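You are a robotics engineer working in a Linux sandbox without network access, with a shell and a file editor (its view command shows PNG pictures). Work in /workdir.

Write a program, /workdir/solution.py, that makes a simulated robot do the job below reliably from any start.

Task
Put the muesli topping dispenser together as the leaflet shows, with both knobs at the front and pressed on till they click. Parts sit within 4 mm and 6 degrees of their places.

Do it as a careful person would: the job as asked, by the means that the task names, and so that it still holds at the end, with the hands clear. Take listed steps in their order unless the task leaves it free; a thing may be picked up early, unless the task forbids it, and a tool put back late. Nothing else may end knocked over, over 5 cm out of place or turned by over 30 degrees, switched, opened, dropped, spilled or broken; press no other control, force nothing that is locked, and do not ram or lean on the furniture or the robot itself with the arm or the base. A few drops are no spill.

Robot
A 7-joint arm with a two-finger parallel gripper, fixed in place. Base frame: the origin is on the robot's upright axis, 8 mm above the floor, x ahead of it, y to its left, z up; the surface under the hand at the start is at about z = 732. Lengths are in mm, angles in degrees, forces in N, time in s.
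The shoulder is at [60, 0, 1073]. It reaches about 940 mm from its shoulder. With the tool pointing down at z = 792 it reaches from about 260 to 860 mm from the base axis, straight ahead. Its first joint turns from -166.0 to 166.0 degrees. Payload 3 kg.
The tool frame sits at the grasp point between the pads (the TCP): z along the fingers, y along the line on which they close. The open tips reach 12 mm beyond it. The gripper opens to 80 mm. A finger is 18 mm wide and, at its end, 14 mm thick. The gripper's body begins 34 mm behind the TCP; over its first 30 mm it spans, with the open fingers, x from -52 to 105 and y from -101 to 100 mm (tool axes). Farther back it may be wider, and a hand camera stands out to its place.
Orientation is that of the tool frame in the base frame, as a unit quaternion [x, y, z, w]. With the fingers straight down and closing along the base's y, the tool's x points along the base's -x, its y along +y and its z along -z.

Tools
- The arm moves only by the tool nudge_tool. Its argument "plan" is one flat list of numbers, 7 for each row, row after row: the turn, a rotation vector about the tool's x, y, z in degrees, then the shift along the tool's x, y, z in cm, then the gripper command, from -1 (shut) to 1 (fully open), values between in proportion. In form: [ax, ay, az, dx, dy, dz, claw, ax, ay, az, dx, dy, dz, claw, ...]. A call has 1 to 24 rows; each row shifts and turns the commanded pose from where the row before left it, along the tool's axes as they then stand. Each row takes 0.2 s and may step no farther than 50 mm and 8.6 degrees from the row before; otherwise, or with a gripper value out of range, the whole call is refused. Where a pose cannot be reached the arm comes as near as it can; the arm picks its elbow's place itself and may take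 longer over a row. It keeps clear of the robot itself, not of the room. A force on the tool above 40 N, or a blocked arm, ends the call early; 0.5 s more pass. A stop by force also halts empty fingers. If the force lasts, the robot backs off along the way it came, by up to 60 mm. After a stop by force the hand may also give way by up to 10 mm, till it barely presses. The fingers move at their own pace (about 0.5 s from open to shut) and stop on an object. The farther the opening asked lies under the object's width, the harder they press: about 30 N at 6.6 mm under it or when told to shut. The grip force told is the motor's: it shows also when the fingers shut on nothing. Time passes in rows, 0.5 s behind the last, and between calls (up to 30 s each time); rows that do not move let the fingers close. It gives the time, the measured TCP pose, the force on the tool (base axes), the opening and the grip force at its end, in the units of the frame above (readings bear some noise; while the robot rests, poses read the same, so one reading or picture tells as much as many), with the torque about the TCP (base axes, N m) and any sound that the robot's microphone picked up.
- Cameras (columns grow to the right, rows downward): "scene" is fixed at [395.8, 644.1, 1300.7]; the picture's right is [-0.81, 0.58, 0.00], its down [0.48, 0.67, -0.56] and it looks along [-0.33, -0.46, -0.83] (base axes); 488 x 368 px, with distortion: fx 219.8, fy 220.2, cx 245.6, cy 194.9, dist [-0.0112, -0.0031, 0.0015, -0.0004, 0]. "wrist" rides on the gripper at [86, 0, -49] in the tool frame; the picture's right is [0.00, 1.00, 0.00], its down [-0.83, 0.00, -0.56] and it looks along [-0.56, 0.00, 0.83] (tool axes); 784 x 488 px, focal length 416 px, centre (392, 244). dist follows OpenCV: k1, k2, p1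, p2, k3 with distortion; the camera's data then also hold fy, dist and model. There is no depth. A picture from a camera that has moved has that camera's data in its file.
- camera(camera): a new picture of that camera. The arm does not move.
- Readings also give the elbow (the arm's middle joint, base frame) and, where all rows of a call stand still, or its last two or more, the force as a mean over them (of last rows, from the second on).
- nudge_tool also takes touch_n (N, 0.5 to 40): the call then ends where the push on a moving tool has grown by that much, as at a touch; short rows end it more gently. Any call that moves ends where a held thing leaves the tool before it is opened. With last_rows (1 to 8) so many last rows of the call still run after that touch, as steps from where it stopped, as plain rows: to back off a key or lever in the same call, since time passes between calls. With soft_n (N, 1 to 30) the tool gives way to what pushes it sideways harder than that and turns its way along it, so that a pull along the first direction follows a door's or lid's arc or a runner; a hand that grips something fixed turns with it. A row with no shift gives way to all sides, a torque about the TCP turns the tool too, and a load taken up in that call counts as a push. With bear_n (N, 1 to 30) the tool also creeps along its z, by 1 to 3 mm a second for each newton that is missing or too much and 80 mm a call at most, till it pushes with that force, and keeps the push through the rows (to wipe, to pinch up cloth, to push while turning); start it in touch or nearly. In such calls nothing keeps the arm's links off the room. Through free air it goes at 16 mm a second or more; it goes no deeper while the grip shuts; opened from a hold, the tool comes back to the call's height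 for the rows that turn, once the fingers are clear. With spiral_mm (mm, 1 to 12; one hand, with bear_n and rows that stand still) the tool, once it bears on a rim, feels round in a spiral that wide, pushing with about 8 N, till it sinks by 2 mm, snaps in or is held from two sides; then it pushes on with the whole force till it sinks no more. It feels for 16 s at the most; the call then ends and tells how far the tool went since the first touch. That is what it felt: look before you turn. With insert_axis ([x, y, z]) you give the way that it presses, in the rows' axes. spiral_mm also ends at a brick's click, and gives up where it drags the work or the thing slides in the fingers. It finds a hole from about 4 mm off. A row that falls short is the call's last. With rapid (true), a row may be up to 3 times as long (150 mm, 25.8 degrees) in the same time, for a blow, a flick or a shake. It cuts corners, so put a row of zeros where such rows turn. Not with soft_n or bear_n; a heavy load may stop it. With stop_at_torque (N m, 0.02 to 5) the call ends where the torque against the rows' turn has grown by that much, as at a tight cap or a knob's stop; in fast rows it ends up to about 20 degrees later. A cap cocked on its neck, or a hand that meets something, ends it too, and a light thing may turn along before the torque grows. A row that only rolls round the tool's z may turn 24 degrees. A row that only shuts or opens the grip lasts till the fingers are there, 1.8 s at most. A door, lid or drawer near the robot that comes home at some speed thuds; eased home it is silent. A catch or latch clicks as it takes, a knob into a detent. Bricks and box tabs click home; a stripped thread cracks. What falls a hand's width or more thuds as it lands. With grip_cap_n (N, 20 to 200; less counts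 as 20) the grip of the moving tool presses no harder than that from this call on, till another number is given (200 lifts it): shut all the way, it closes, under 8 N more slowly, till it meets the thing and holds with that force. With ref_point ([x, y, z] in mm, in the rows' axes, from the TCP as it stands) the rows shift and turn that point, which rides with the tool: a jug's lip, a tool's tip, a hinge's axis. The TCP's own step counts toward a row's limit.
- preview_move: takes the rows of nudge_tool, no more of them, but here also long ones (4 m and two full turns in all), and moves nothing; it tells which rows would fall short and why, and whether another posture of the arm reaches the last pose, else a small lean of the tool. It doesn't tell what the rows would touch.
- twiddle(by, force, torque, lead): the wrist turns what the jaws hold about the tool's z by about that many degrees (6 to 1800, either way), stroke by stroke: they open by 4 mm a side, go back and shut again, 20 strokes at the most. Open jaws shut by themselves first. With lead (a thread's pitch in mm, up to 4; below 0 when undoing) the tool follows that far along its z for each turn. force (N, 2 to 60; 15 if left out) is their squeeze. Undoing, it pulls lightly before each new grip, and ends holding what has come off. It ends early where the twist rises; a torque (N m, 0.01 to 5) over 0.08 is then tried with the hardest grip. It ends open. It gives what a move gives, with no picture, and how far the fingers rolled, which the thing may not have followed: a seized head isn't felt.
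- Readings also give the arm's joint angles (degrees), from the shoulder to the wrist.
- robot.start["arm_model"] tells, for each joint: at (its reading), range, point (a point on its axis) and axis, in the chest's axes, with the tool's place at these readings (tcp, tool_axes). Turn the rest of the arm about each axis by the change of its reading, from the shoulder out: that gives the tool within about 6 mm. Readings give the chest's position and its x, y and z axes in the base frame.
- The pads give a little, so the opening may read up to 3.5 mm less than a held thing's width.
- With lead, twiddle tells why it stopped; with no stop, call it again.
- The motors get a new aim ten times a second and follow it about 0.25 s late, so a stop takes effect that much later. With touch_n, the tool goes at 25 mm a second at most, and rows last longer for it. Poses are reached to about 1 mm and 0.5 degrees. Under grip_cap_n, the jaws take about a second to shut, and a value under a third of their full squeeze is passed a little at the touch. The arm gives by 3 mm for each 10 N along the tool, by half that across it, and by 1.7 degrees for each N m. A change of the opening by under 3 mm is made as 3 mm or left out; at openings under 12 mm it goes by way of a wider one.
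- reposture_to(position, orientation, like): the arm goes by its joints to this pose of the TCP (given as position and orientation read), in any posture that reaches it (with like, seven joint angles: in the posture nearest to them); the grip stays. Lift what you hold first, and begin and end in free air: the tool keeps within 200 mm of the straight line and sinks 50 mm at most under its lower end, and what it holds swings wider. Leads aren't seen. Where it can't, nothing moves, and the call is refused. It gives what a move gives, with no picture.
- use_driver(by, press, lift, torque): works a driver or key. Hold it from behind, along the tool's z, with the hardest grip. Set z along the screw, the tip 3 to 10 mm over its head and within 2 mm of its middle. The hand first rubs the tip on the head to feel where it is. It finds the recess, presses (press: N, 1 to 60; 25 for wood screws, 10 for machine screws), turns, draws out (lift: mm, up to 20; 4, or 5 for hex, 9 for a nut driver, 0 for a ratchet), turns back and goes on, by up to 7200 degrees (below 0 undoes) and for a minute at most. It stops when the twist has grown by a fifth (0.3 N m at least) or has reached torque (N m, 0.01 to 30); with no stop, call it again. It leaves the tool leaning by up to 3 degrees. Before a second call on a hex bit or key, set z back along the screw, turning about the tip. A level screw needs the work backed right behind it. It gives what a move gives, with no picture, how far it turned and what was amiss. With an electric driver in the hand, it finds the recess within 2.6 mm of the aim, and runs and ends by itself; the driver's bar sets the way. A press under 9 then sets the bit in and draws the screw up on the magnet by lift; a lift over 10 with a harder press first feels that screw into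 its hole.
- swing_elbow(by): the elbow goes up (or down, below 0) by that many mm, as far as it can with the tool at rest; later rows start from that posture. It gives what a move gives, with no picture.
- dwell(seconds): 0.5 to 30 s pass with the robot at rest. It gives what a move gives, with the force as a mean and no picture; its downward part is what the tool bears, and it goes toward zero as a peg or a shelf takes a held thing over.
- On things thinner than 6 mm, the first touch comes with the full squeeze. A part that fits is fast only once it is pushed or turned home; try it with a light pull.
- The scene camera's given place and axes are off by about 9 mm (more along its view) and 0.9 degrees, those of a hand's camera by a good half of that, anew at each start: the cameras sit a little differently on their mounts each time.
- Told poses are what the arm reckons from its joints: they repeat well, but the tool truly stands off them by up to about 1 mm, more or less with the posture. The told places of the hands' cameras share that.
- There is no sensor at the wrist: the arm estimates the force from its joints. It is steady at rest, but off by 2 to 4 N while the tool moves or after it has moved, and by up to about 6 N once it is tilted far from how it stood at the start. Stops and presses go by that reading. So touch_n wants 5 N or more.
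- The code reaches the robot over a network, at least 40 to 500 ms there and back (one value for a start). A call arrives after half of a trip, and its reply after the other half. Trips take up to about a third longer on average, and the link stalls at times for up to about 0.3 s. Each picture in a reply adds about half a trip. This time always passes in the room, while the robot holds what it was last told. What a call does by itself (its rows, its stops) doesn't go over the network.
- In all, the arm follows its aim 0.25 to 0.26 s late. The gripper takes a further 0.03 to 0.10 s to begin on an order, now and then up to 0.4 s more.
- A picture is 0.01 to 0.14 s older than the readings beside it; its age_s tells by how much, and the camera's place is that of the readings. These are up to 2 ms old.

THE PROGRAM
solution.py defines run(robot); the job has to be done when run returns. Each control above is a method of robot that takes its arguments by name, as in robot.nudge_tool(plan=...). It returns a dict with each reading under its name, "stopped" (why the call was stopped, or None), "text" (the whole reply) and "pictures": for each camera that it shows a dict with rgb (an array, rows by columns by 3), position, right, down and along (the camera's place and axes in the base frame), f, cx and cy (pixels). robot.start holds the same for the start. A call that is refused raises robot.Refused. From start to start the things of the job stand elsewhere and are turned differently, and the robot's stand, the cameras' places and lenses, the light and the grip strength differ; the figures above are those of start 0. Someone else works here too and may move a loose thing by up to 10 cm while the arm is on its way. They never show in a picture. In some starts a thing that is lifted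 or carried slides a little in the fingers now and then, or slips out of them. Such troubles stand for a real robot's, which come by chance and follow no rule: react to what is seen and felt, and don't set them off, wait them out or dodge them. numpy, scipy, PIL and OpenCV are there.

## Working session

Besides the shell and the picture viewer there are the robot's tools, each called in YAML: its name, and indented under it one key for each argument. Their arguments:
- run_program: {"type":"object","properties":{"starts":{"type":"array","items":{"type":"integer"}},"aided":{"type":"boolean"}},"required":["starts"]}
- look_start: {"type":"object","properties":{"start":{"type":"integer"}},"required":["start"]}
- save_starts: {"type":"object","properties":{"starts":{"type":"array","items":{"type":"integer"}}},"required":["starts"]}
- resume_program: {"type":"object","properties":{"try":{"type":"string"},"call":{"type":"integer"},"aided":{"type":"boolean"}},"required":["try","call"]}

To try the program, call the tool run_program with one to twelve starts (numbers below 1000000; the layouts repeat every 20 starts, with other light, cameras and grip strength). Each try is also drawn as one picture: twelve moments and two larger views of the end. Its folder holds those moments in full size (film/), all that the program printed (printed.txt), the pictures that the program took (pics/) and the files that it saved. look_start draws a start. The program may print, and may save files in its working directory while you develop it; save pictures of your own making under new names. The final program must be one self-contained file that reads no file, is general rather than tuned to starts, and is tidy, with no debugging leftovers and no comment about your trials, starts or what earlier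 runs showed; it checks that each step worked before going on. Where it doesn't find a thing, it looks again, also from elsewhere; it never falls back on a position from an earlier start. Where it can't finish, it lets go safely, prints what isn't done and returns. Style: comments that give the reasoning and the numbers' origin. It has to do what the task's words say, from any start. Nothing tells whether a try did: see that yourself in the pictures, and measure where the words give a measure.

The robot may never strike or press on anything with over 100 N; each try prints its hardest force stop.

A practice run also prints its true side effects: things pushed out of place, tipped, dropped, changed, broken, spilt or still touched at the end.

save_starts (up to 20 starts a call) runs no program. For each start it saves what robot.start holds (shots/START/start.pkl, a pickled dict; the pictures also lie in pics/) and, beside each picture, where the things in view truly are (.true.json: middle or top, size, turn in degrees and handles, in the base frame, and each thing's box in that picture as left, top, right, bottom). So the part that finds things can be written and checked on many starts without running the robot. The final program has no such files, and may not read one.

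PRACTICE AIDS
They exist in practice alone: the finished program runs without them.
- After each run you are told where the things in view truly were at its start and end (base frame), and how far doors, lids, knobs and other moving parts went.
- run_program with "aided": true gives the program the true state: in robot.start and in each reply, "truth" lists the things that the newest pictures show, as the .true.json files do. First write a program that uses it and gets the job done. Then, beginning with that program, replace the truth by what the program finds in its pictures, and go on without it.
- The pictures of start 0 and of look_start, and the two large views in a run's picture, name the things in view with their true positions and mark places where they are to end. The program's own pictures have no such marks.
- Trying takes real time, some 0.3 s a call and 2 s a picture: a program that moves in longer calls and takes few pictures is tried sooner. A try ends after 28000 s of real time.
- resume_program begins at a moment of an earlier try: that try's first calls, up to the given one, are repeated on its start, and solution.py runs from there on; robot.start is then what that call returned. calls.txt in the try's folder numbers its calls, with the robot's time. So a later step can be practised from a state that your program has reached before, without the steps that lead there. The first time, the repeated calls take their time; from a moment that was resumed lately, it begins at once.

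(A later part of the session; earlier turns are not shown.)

View /tmp/m_scene0.png

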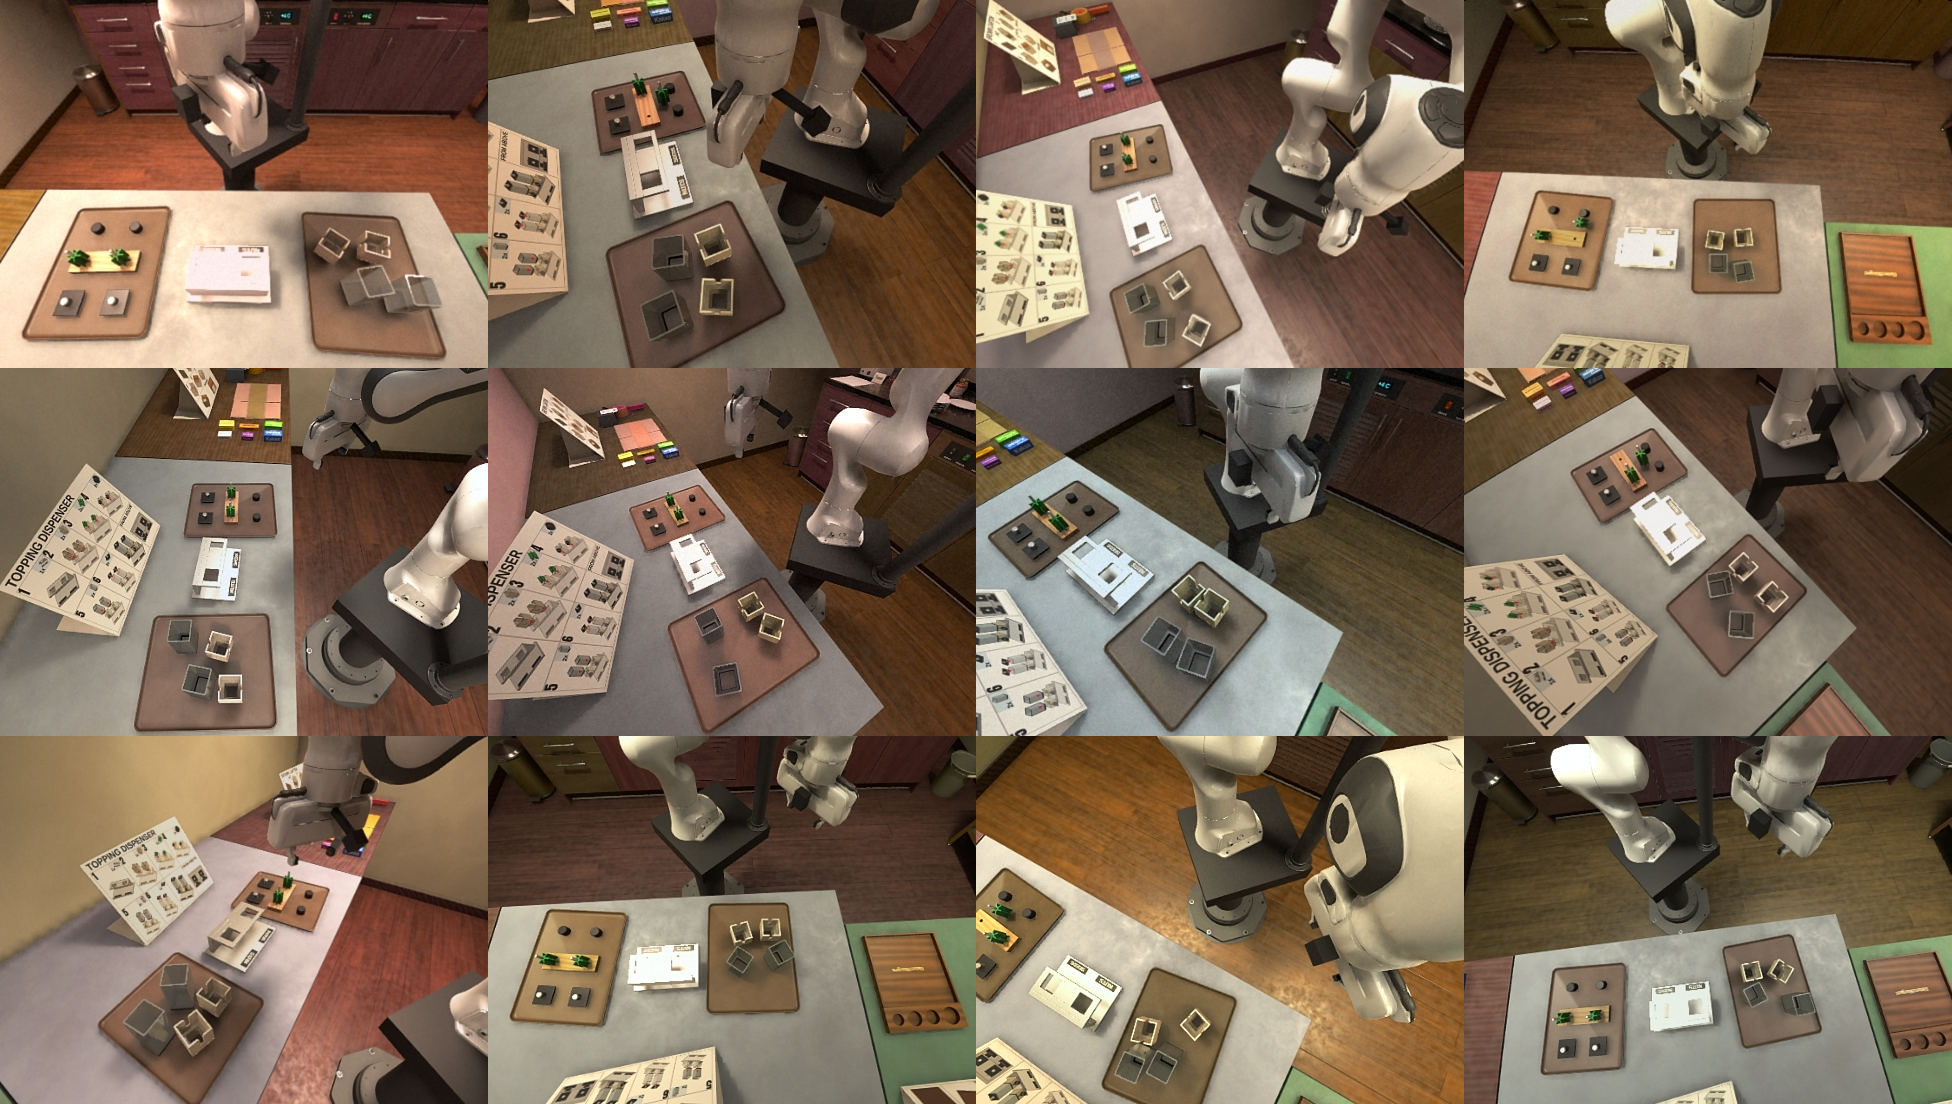

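View /tmp/m_wrist0.png

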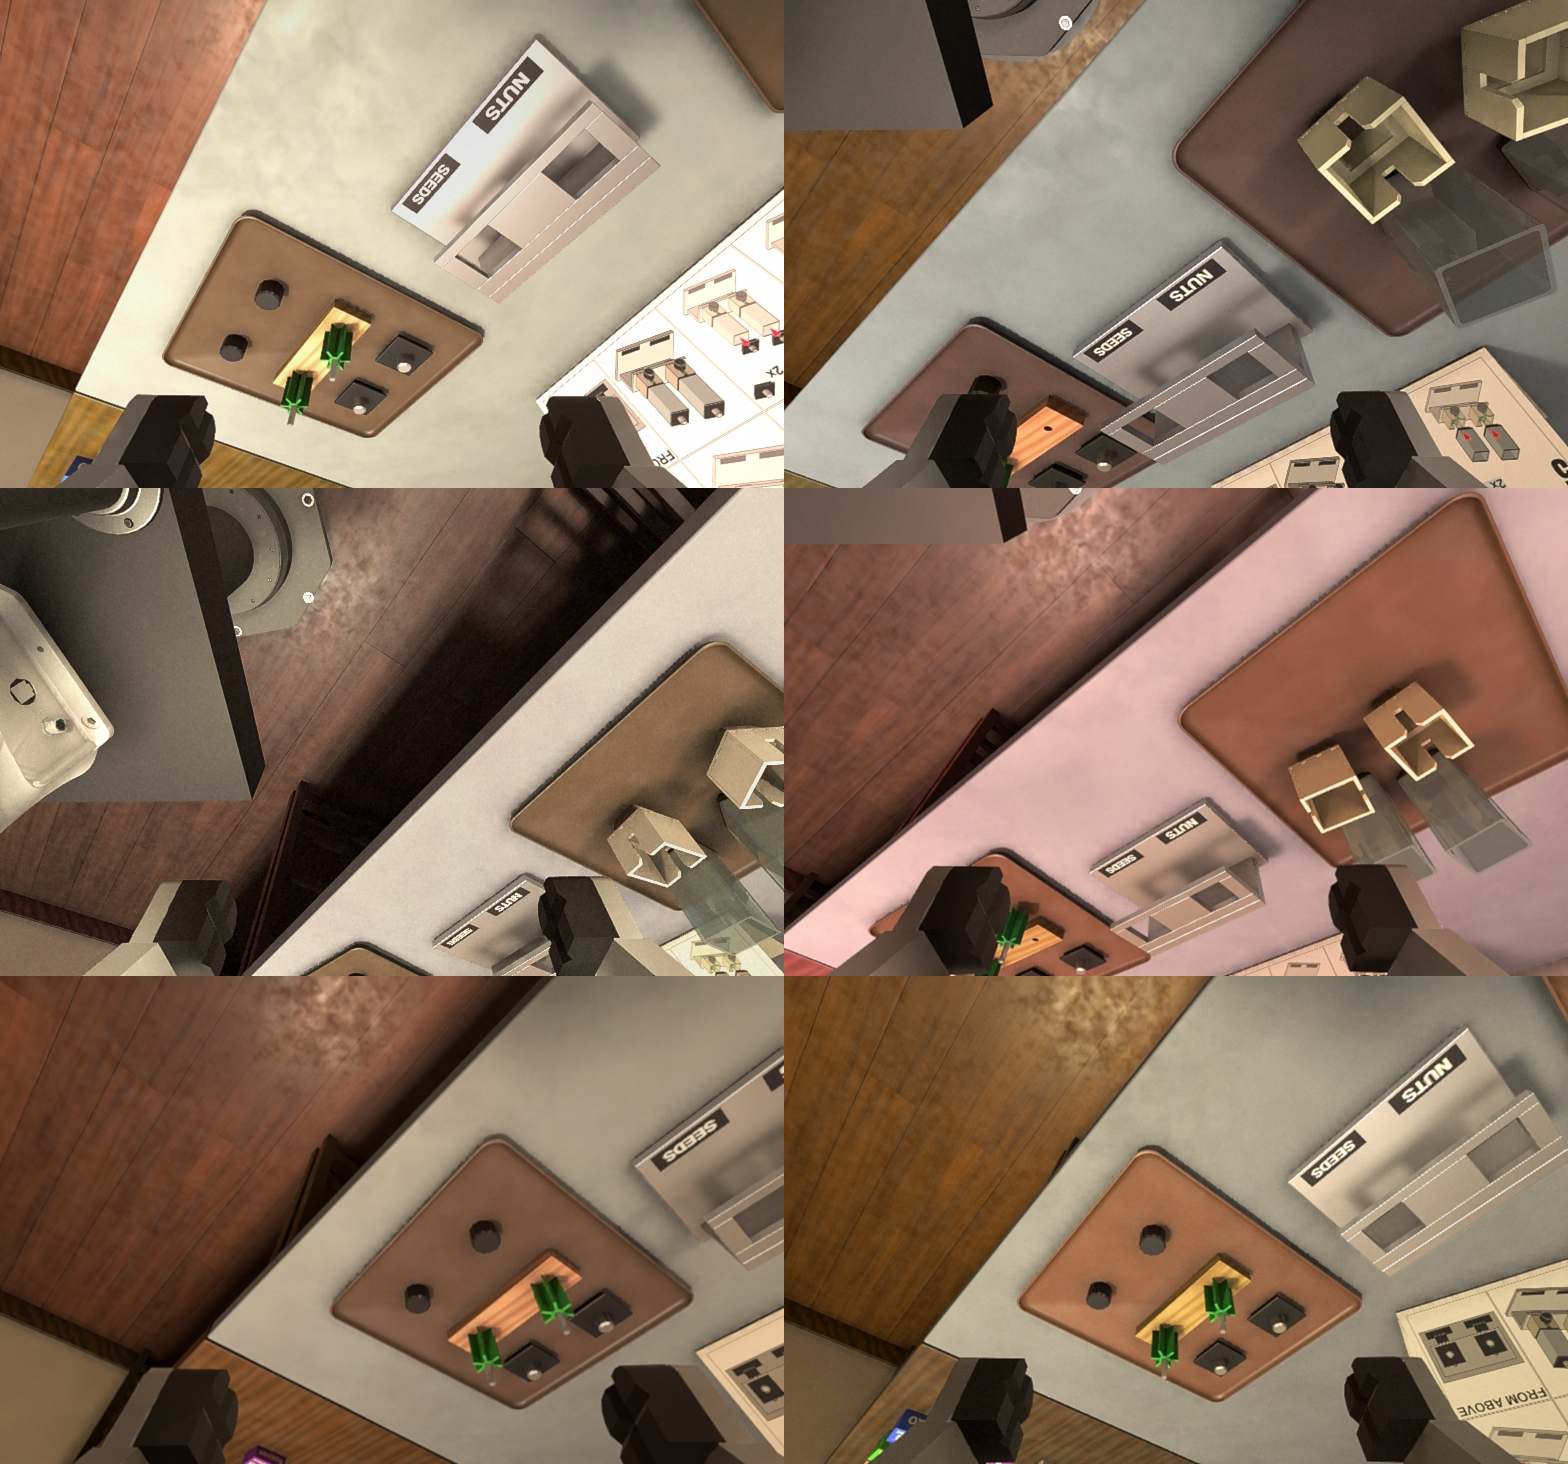

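```bash
mkdir -p /workdir/dev; cd /workdir; cat > dev/lib0.py <<'EOF'
import numpy as np, time
from scipy.spatial.transform import Rotation as Rot
def unit(v):
    v=np.asarray(v,float); return v/np.linalg.norm(v)
def rz(a): return Rot.from_euler('z',a,degrees=True).as_matrix()
def ry(a): return Rot.from_euler('y',a,degrees=True).as_matrix()
def rx(a): return Rot.from_euler('x',a,degrees=True).as_matrix()
DOWN=np.diag([-1.,1,-1])
class Arm:
    def __init__(s,robot):
        s.r=robot; s.claw=robot.start['width']/40-1; s.claw=min(1,s.claw); s.take(robot.start)
    def take(s,o):
        s.o=o; s.p=np.array(o['position'],float); s.R=Rot.from_quat(o['orientation']).as_matrix(); return o
    def rows(s,way,step=45,turn=8,p=None,R=None):
        p=s.p.copy() if p is None else p;R=s.R.copy() if R is None else R;out=[]
        for (q,Q) in way:
            q=np.array(q,float)
            rv=Rot.from_matrix(R.T@Q).as_rotvec(degrees=True)
            n=max(1,int(np.ceil(max(np.linalg.norm(q-p)/step,np.linalg.norm(rv)/turn))))
            d=(q-p)/n
            for i in range(n):
                out.append([*(rv/n),*(R.T@d/10),s.claw]); R=R@Rot.from_rotvec(rv/n,degrees=True).as_matrix()
            p=q
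        return out
    def go(s,*way,step=45,turn=8,**kw):
        rows=s.rows(way,step,turn)
        for i in range(0,len(rows),24):
            o=s.take(s.r.nudge_tool(plan=[float(x) for r in rows[i:i+24] for x in r],**kw))
            if o['stopped']: print('STOP',o['stopped']); break
        print('go',np.round(way[-1][0],1),'->',s.p,'ang err %.2f'%np.degrees(Rot.from_matrix(s.R.T@way[-1][1]).magnitude()),o['joint angles'],o['wrist_force'],o['t'])
        return o
    def grip(s,w,**kw):
        s.claw=float(np.clip(w/40-1,-1,1))
        o=s.take(s.r.nudge_tool(plan=[0,0,0,0,0,0,s.claw],**kw)); print('grip',w,o['width'],o['gripper_force'],o['stopped']); return o
    def lookpose(s,target,dist,yaw,pitch):
        # pitch: tool tilt; the camera looks 34 deg outward at pitch 0
        R=rz(yaw)@DOWN@ry(pitch)
        c=np.array(target)-dist*(R@np.array([-0.563,0,0.8264]))
        return c-R@np.array([86.,0,-49]),R
EOF
cat dev/lib0.py > solution.py; cat >> solution.py <<'EOF'
def run(robot):
    a=Arm(robot)
    S=np.array([345,494,732.]); ex=rz(-36)[:,0]; ey=rz(-36)[:,1]; ez=np.array([0,0,1.])
    def look(t,d,yaw,pitch):
        o=a.go(a.lookpose(t,d,yaw,pitch))
        print(o['text']); print(list(o.keys()), list(o['pictures'].keys()))
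        o=robot.camera(camera='wrist'); print([ (t['name'],t['centre'],t['size'],t['yaw']) for t in o.get('truth',[]) if 'tray' in t['name'] or 'lea' in t['name'][:3] or 'rest' in t['name']])
    look(S+320*ey+100*ez,330,54,-10)
    look(S+320*ey+100*ez-90*ex,220,54,-10)
    look(S+320*ey+100*ez+90*ex,220,54,-10)
    look(S+50*ez,230,54,0)
    look(S+50*ez,230,54,30)
    look(S+50*ez,260,54,-30)
EOF
```

```text
(no output)
```

run_program:
  starts: [0]
  aided: true

```text
start 0: the program ran to its end; ended at 16 s after 12 calls; force stops 0; side effects: none; picture: runs/002_start0/film.png
truly, at the start (base frame, mm): cream chute middle [41.0, 653.0, 771.0], turned -144.0 degrees; green paddle wheel middle [545.0, 323.0, 781.0], turned -34.0 degrees; clear hopper middle [78.0, 760.0, 791.0], turned -39.0 degrees; hopper lid middle [594.0, 401.0, 751.0], turned -34.0 degrees; cream chute middle [118.0, 593.0, 771.0], turned -165.0 degrees; green paddle wheel middle [628.0, 268.0, 781.0], turned -34.0 degrees; clear hopper middle [137.0, 696.0, 791.0], turned 63.0 degrees; hopper lid middle [681.0, 343.0, 751.0], turned -34.0 degrees; black knob middle [492.0, 248.0, 747.0], turned 146.0 degrees; black knob middle [579.0, 190.0, 747.0], turned 146.0 degrees; dispenser stand middle [345.0, 494.0, 770.0], turned -36.0 degrees
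truly, at the end (base frame, mm): cream chute middle [41.0, 653.0, 771.0], turned -144.0 degrees; green paddle wheel middle [545.0, 323.0, 781.0], turned -34.0 degrees; clear hopper middle [78.0, 760.0, 791.0], turned -39.0 degrees; hopper lid middle [594.0, 401.0, 751.0], turned -34.0 degrees; cream chute middle [118.0, 593.0, 771.0], turned -165.0 degrees; green paddle wheel middle [628.0, 268.0, 781.0], turned -34.0 degrees; clear hopper middle [137.0, 696.0, 791.0], turned 63.0 degrees; hopper lid middle [681.0, 343.0, 751.0], turned -34.0 degrees; black knob middle [492.0, 248.0, 747.0], turned 146.0 degrees; black knob middle [579.0, 190.0, 747.0], turned 146.0 degrees; dispenser stand middle [345.0, 494.0, 770.0], turned -36.0 degrees; wheel rest middle [586.0, 295.0, 744.0], turned -34.0 degrees; wheel tray middle [586.0, 295.0, 738.0], turned -34.0 degrees; chute tray middle [86.0, 679.0, 738.0], turned -39.0 degrees
: [-0.2, -0.0, 1072.9]
chest axes: [[1.0, 0.0, 0.0], [0.0, 1.0, 0.0], [0.0, 0.0, 1.0]]
['stopped', 'text', 't', 'position', 'orientation', 'wrist_force', 'ft_torque', 'width', 'gripper_force', 'joint angles', 'elbow', "joints allow a turn about the tool's z of", 'chest position', 'chest axes', 'truth', 'pictures'] []
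[('wheel rest', [586.0, 295.0, 744.0], [163.0, 50.0, 15.0], -34.0), ('wheel tray', [586.0, 295.0, 738.0], [272.0, 325.0, 11.0], -34.0), ('chute tray', [86.0, 679.0, 738.0], [272.0, 325.0, 11.0], -39.0)]
go [364.3 520.6 925.9] -> [364.6 521.5 926.2] ang err 0.38 [58.8, 37.8, 0.0, 82.7, 2.5, 89.7, 3.9] [1.2, -1.1, 1.8] 11.0
t: 11.0
position: [364.6, 521.5, 926.2]
orientation: [-0.44, 0.859, -0.117, -0.233]
wrist_force: [1.2, -1.1, 1.8]
ft_torque: [0.2, 0.05, -0.09]
width: 80.1
gripper_force: 0.1
joint angles: [58.8, 37.8, 0.0, 82.7, 2.5, 89.7, 3.9]
elbow: [194.0, 221.1, 1272.1]
joints allow a turn about the tool's z of: [130.0, -240.0]
chest position: [-0.3, -0.2, 1072.9]
chest axes: [[1.0, 0.0, 0.0001], [0.0, 1.0, 0.0001], [-0.0001, -0.0001, 1.0]]
['stopped', 'text', 't', 'position', 'orientation', 'wrist_force', 'ft_torque', 'width', 'gripper_force', 'joint angles', 'elbow', "joints allow a turn about the tool's z of", 'chest position', 'chest axes', 'truth', 'pictures'] []
[('wheel rest', [586.0, 295.0, 744.0], [163.0, 50.0, 15.0], -34.0), ('wheel tray', [586.0, 295.0, 738.0], [272.0, 325.0, 11.0], -34.0), ('chute tray', [86.0, 679.0, 738.0], [272.0, 325.0, 11.0], -39.0)]
go [265.5 384.6 895.5] -> [265.  383.7 895.1] ang err 0.29 [-38.8, 36.2, 88.2, 154.2, -107.8, 30.3, 86.6] [0.3, 2.1, -1.7] 15.4
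t: 15.4
position: [265.0, 383.7, 895.1]
orientation: [-0.437, 0.861, 0.116, 0.232]
wrist_force: [0.3, 2.1, -1.7]
ft_torque: [0.08, -0.09, -0.22]
width: 80.1
gripper_force: 0.0
joint angles: [-38.8, 36.2, 88.2, 154.2, -107.8, 30.3, 86.6]
elbow: [259.1, -54.0, 1326.0]
joints allow a turn about the tool's z of: [40.0, -320.0]
chest position: [-0.2, -0.0, 1072.9]
chest axes: [[1.0, 0.0, 0.0], [0.0, 1.0, 0.0], [0.0, 0.0, 1.0]]
['stopped', 'text', 't', 'position', 'orientation', 'wrist_force', 'ft_torque', 'width', 'gripper_force', 'joint angles', 'elbow', "joints allow a turn about the tool's z of", 'chest position', 'chest axes', 'truth', 'pictures'] []
[('wheel rest', [586.0, 295.0, 744.0], [163.0, 50.0, 15.0], -34.0), ('wheel tray', [586.0, 295.0, 738.0], [272.0, 325.0, 11.0], -34.0), ('chute tray', [86.0, 679.0, 738.0], [272.0, 325.0, 11.0], -39.0)]
```

```bash
cd /workdir; ls runs/002_start0 runs/002_start0/pics; grep '^go' runs/002_start0/printed.txt; cat runs/002_start0/calls.txt | cut -c1-200 | head -5; cat > dev/mont.py <<'EOF'
import sys
from PIL import Image
out=sys.argv[1]; c=int(sys.argv[2]); sc=float(sys.argv[3]); fs=sys.argv[4:]
ims=[Image.open(f).convert('RGB') for f in fs]
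ims=[im.resize((int(im.width*sc),int(im.height*sc)),Image.LANCZOS) for im in ims]
w=max(i.width for i in ims);h=max(i.height for i in ims)
M=Image.new('RGB',(w*c,h*((len(ims)+c-1)//c)))
for j,im in enumerate(ims): M.paste(im,((j%c)*w,(j//c)*h))
M.save(out)
EOF
python3 dev/mont.py /tmp/a.png 2 1 $(ls runs/002_start0/pics/*wrist.png | tail -6); python3 -c "
from PIL import Image
Image.open('/tmp/a.png').rotate(180).save('/tmp/a.png')"
```

```text
runs/002_start0:
calls.txt
film
film.png
pics
printed.txt
solution.py

runs/002_start0/pics:
000_scene.json
000_scene.png
000_wrist.json
000_wrist.png
002_wrist.json
002_wrist.png
004_wrist.json
004_wrist.png
007_wrist.json
007_wrist.png
009_wrist.json
009_wrist.png
011_wrist.json
011_wrist.png
014_wrist.json
014_wrist.png
go [ 452.5  642.  1035. ] -> [ 452.2  641.7 1034.5] ang err 0.28 [56.4, 33.5, 3.2, 78.5, -3.3, 58.2, 6.2] [0.2, -0.2, -1.0] 2.2
go [424.8 757.  956.2] -> [424.3 755.3 958.5] ang err 0.35 [66.9, 70.4, -8.6, 25.3, 6.7, 74.3, 9.6] [2.0, 1.7, -1.9] 4.7
go [570.4 651.2 956.2] -> [571.4 652.8 955.1] ang err 0.29 [53.2, 59.6, -3.1, 45.3, 3.7, 65.1, -3.4] [-0.2, 0.9, -2.9] 6.5
go [319.4 458.8 923.1] -> [318.7 458.3 923.9] ang err 0.49 [61.5, 8.7, -0.9, 131.4, -0.4, 40.0, 7.2] [1.2, 0.3, 0.5] 9.3
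go [364.3 520.6 925.9] -> [364.6 521.5 926.2] ang err 0.38 [58.8, 37.8, 0.0, 82.7, 2.5, 89.7, 3.9] [1.2, -1.1, 1.8] 11.0
go [265.5 384.6 895.5] -> [265.  383.7 895.1] ang err 0.29 [-38.8, 36.2, 88.2, 154.2, -107.8, 30.3, 86.6] [0.3, 2.1, -1.7] 15.4
1 2.2 s nudge_tool
2 2.4 s camera
3 4.7 s nudge_tool
4 4.9 s camera
5 6.5 s nudge_tool
```

View /tmp/a.png

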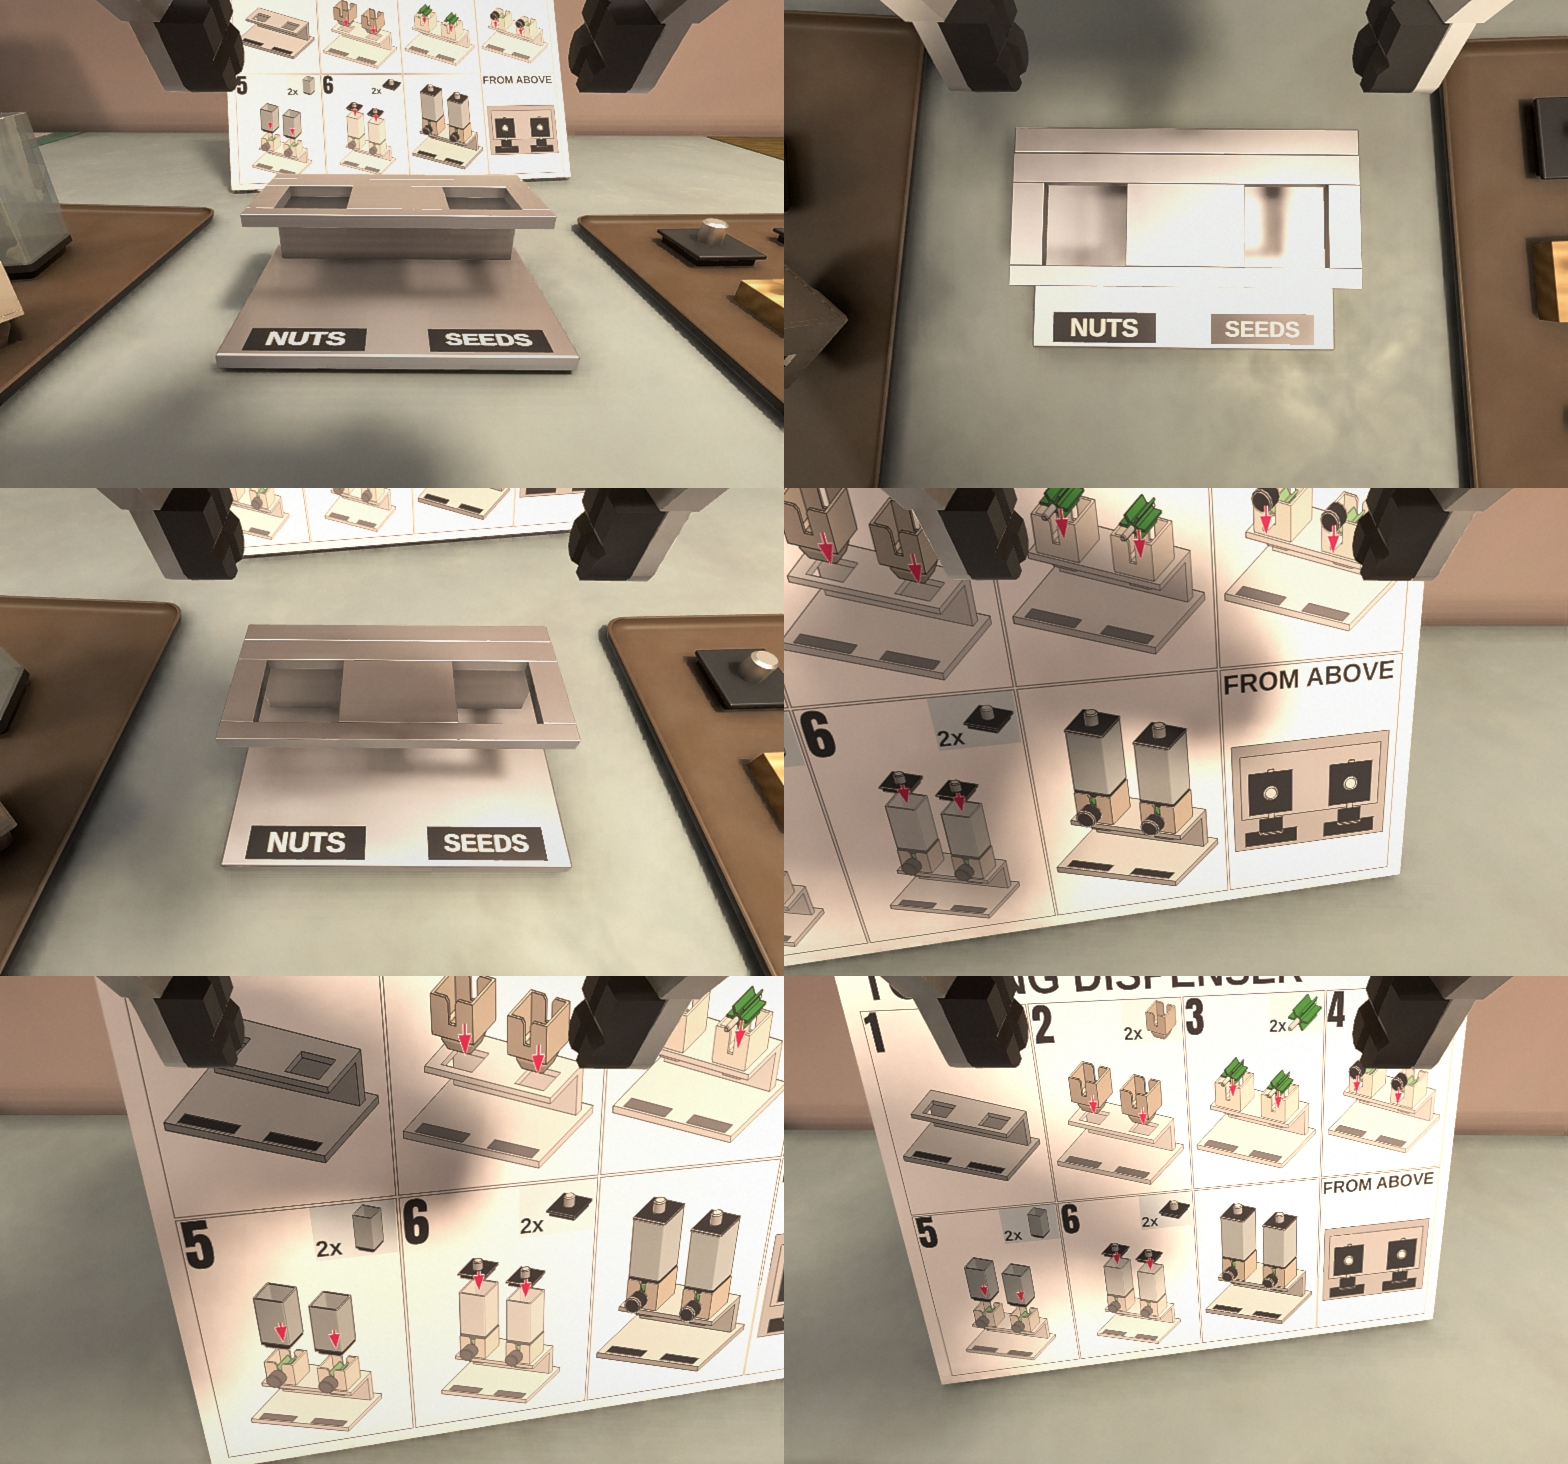

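```bash
cd /workdir; cat dev/lib0.py > solution.py; cat >> solution.py <<'EOF'
def run(robot):
    a=Arm(robot)
    S=np.array([345,494,732.]); ex=rz(-36)[:,0]; ey=rz(-36)[:,1]; ez=np.array([0,0,1.])
    def look(t,d,yaw,pitch):
        o=a.go(a.lookpose(t,d,yaw,pitch))
        o=robot.dwell(seconds=0.5)
        o=robot.camera(camera='wrist')
    look(S+350*ey+190*ez+90*ex,220,54,-10)
    look(S+350*ey+200*ez-40*ex,260,54,-10)
    look([545,323,790],190,54,-15)
    look([545,323,790],170,54,25)
    look([492,248,750],150,30,-10)
    look([594,401,760],160,0,0)
    a.go(([400,400,1000],a.R))
    look([118,593,780],190,105,-10)
    look([118,593,780],200,105,30)
    look([137,696,820],200,63,30)
    look([137,696,810],240,153,-15)
EOF
```

```text
(no output)
```

run_program:
  starts: [0]
  aided: true

```text
start 0: the program ran to its end; ended at 40 s after 31 calls; force stops 0; side effects: none; picture: runs/003_start0/film.png
truly, at the start (base frame, mm): cream chute middle [41.0, 653.0, 771.0], turned -144.0 degrees; green paddle wheel middle [545.0, 323.0, 781.0], turned -34.0 degrees; clear hopper middle [78.0, 760.0, 791.0], turned -39.0 degrees; hopper lid middle [594.0, 401.0, 751.0], turned -34.0 degrees; cream chute middle [118.0, 593.0, 771.0], turned -165.0 degrees; green paddle wheel middle [628.0, 268.0, 781.0], turned -34.0 degrees; clear hopper middle [137.0, 696.0, 791.0], turned 63.0 degrees; hopper lid middle [681.0, 343.0, 751.0], turned -34.0 degrees; black knob middle [492.0, 248.0, 747.0], turned 146.0 degrees; black knob middle [579.0, 190.0, 747.0], turned 146.0 degrees; dispenser stand middle [345.0, 494.0, 770.0], turned -36.0 degrees
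truly, at the end (base frame, mm): cream chute middle [41.0, 653.0, 771.0], turned -144.0 degrees; green paddle wheel middle [545.0, 323.0, 781.0], turned -34.0 degrees; clear hopper middle [78.0, 760.0, 791.0], turned -39.0 degrees; hopper lid middle [594.0, 401.0, 751.0], turned -34.0 degrees; cream chute middle [118.0, 593.0, 771.0], turned -165.0 degrees; green paddle wheel middle [628.0, 268.0, 781.0], turned -34.0 degrees; clear hopper middle [137.0, 696.0, 791.0], turned 63.0 degrees; hopper lid middle [681.0, 343.0, 751.0], turned -34.0 degrees; black knob middle [492.0, 248.0, 747.0], turned 146.0 degrees; black knob middle [579.0, 190.0, 747.0], turned 146.0 degrees; chute tray middle [86.0, 679.0, 738.0], turned -39.0 degrees; dispenser stand middle [345.0, 494.0, 770.0], turned -36.0 degrees
go [ 588.1  675.4 1046.2] -> [ 560.5  650.1 1046.8] ang err 4.45 [52.0, 60.9, 1.5, 29.1, -1.5, 80.7, 3.1] [-2.1, -0.5, -1.9] 3.1
go [ 466.5  729.3 1084.9] -> [ 543.3  661.1 1052.6] ang err 3.95 [53.5, 63.7, 1.5, 23.1, -1.8, 83.9, 4.0] [1.1, 0.7, -1.6] 5.6
go [516.7 284.  888.9] -> [517.3 284.1 889.2] ang err 0.26 [27.9, 12.0, 4.6, 138.7, 17.4, 16.1, -37.7] [0.3, 0.4, -1.2] 10.4
go [562.6 347.2 877. ] -> [562.5 347.3 876.8] ang err 0.16 [41.6, 38.3, -5.9, 89.7, -3.9, 76.1, -16.1] [0.7, -2.1, 1.4] 13.7
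go [482.  242.3 824.1] -> [482.3 242.2 823.6] ang err 0.31 [36.8, 16.6, -5.5, 145.7, 7.2, 7.9, -5.5] [0.9, 0.2, -0.7] 17.4
go [589.9 401.  843.2] -> [589.2 401.1 843. ] ang err 0.34 [47.4, 37.5, -11.4, 100.2, 10.2, 43.5, 31.1] [1.0, 0.5, -1.7] 20.5
go [ 400  400 1000] -> [399.3 397.7 999.7] ang err 0.67 [59.3, 0.6, -9.8, 129.1, 0.1, 50.0, 49.4] [2.2, 0.4, -0.6] 24.0
go [128.2 554.9 882.7] -> [127.6 555.1 884. ] ang err 0.48 [73.3, 15.9, 9.2, 131.9, 4.2, 23.6, -26.7] [1.1, -0.2, -0.7] 27.5
go [108.9 626.9 894. ] -> [109.8 627.  895.5] ang err 0.57 [85.3, 43.6, 4.1, 77.5, -11.2, 87.7, -12.9] [0.2, -1.9, -1.6] 30.6
go [152.9 727.3 934. ] -> [135.9 685.4 916.9] ang err 16.94 [82.4, 69.6, 2.2, 27.6, 0.0, 112.7, 3.8] [1.3, 0.1, 2.0] 33.7
go [213.7 656.9 941.5] -> [212.7 656.1 941.8] ang err 0.24 [57.2, 29.5, 19.1, 100.1, 7.2, 49.0, -83.9] [-0.4, 0.5, -1.6] 38.1
```

```bash
cd /workdir; grep STOP runs/003_start0/printed.txt; ls runs/003_start0/pics/*wrist.png | tr '\n' ' '; python3 - <<'EOF'
from PIL import Image
import glob
fs=sorted(glob.glob('runs/003_start0/pics/*wrist.png'))[1:]
im=Image.open(fs[0]).rotate(180); im.resize((1568,976),Image.LANCZOS).save('/tmp/a.png')
M=Image.new('RGB',(1600,1280))
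for j,f in enumerate(fs[2:6]):
    M.paste(Image.open(f).rotate(180).crop((192,84,592,404)).resize((800,640),Image.LANCZOS),((j%2)*800,(j//2)*640))
M.save('/tmp/b.png')
for j,f in enumerate(fs[6:10]):
    M.paste(Image.open(f).rotate(180).crop((192,84,592,404)).resize((800,640),Image.LANCZOS),((j%2)*800,(j//2)*640))
M.save('/tmp/c.png')
EOF
```

```text
runs/003_start0/pics/000_wrist.png runs/003_start0/pics/003_wrist.png runs/003_start0/pics/007_wrist.png runs/003_start0/pics/011_wrist.png runs/003_start0/pics/014_wrist.png runs/003_start0/pics/018_wrist.png runs/003_start0/pics/021_wrist.png runs/003_start0/pics/026_wrist.png runs/003_start0/pics/030_wrist.png runs/003_start0/pics/033_wrist.png runs/003_start0/pics/037_wrist.png 
```

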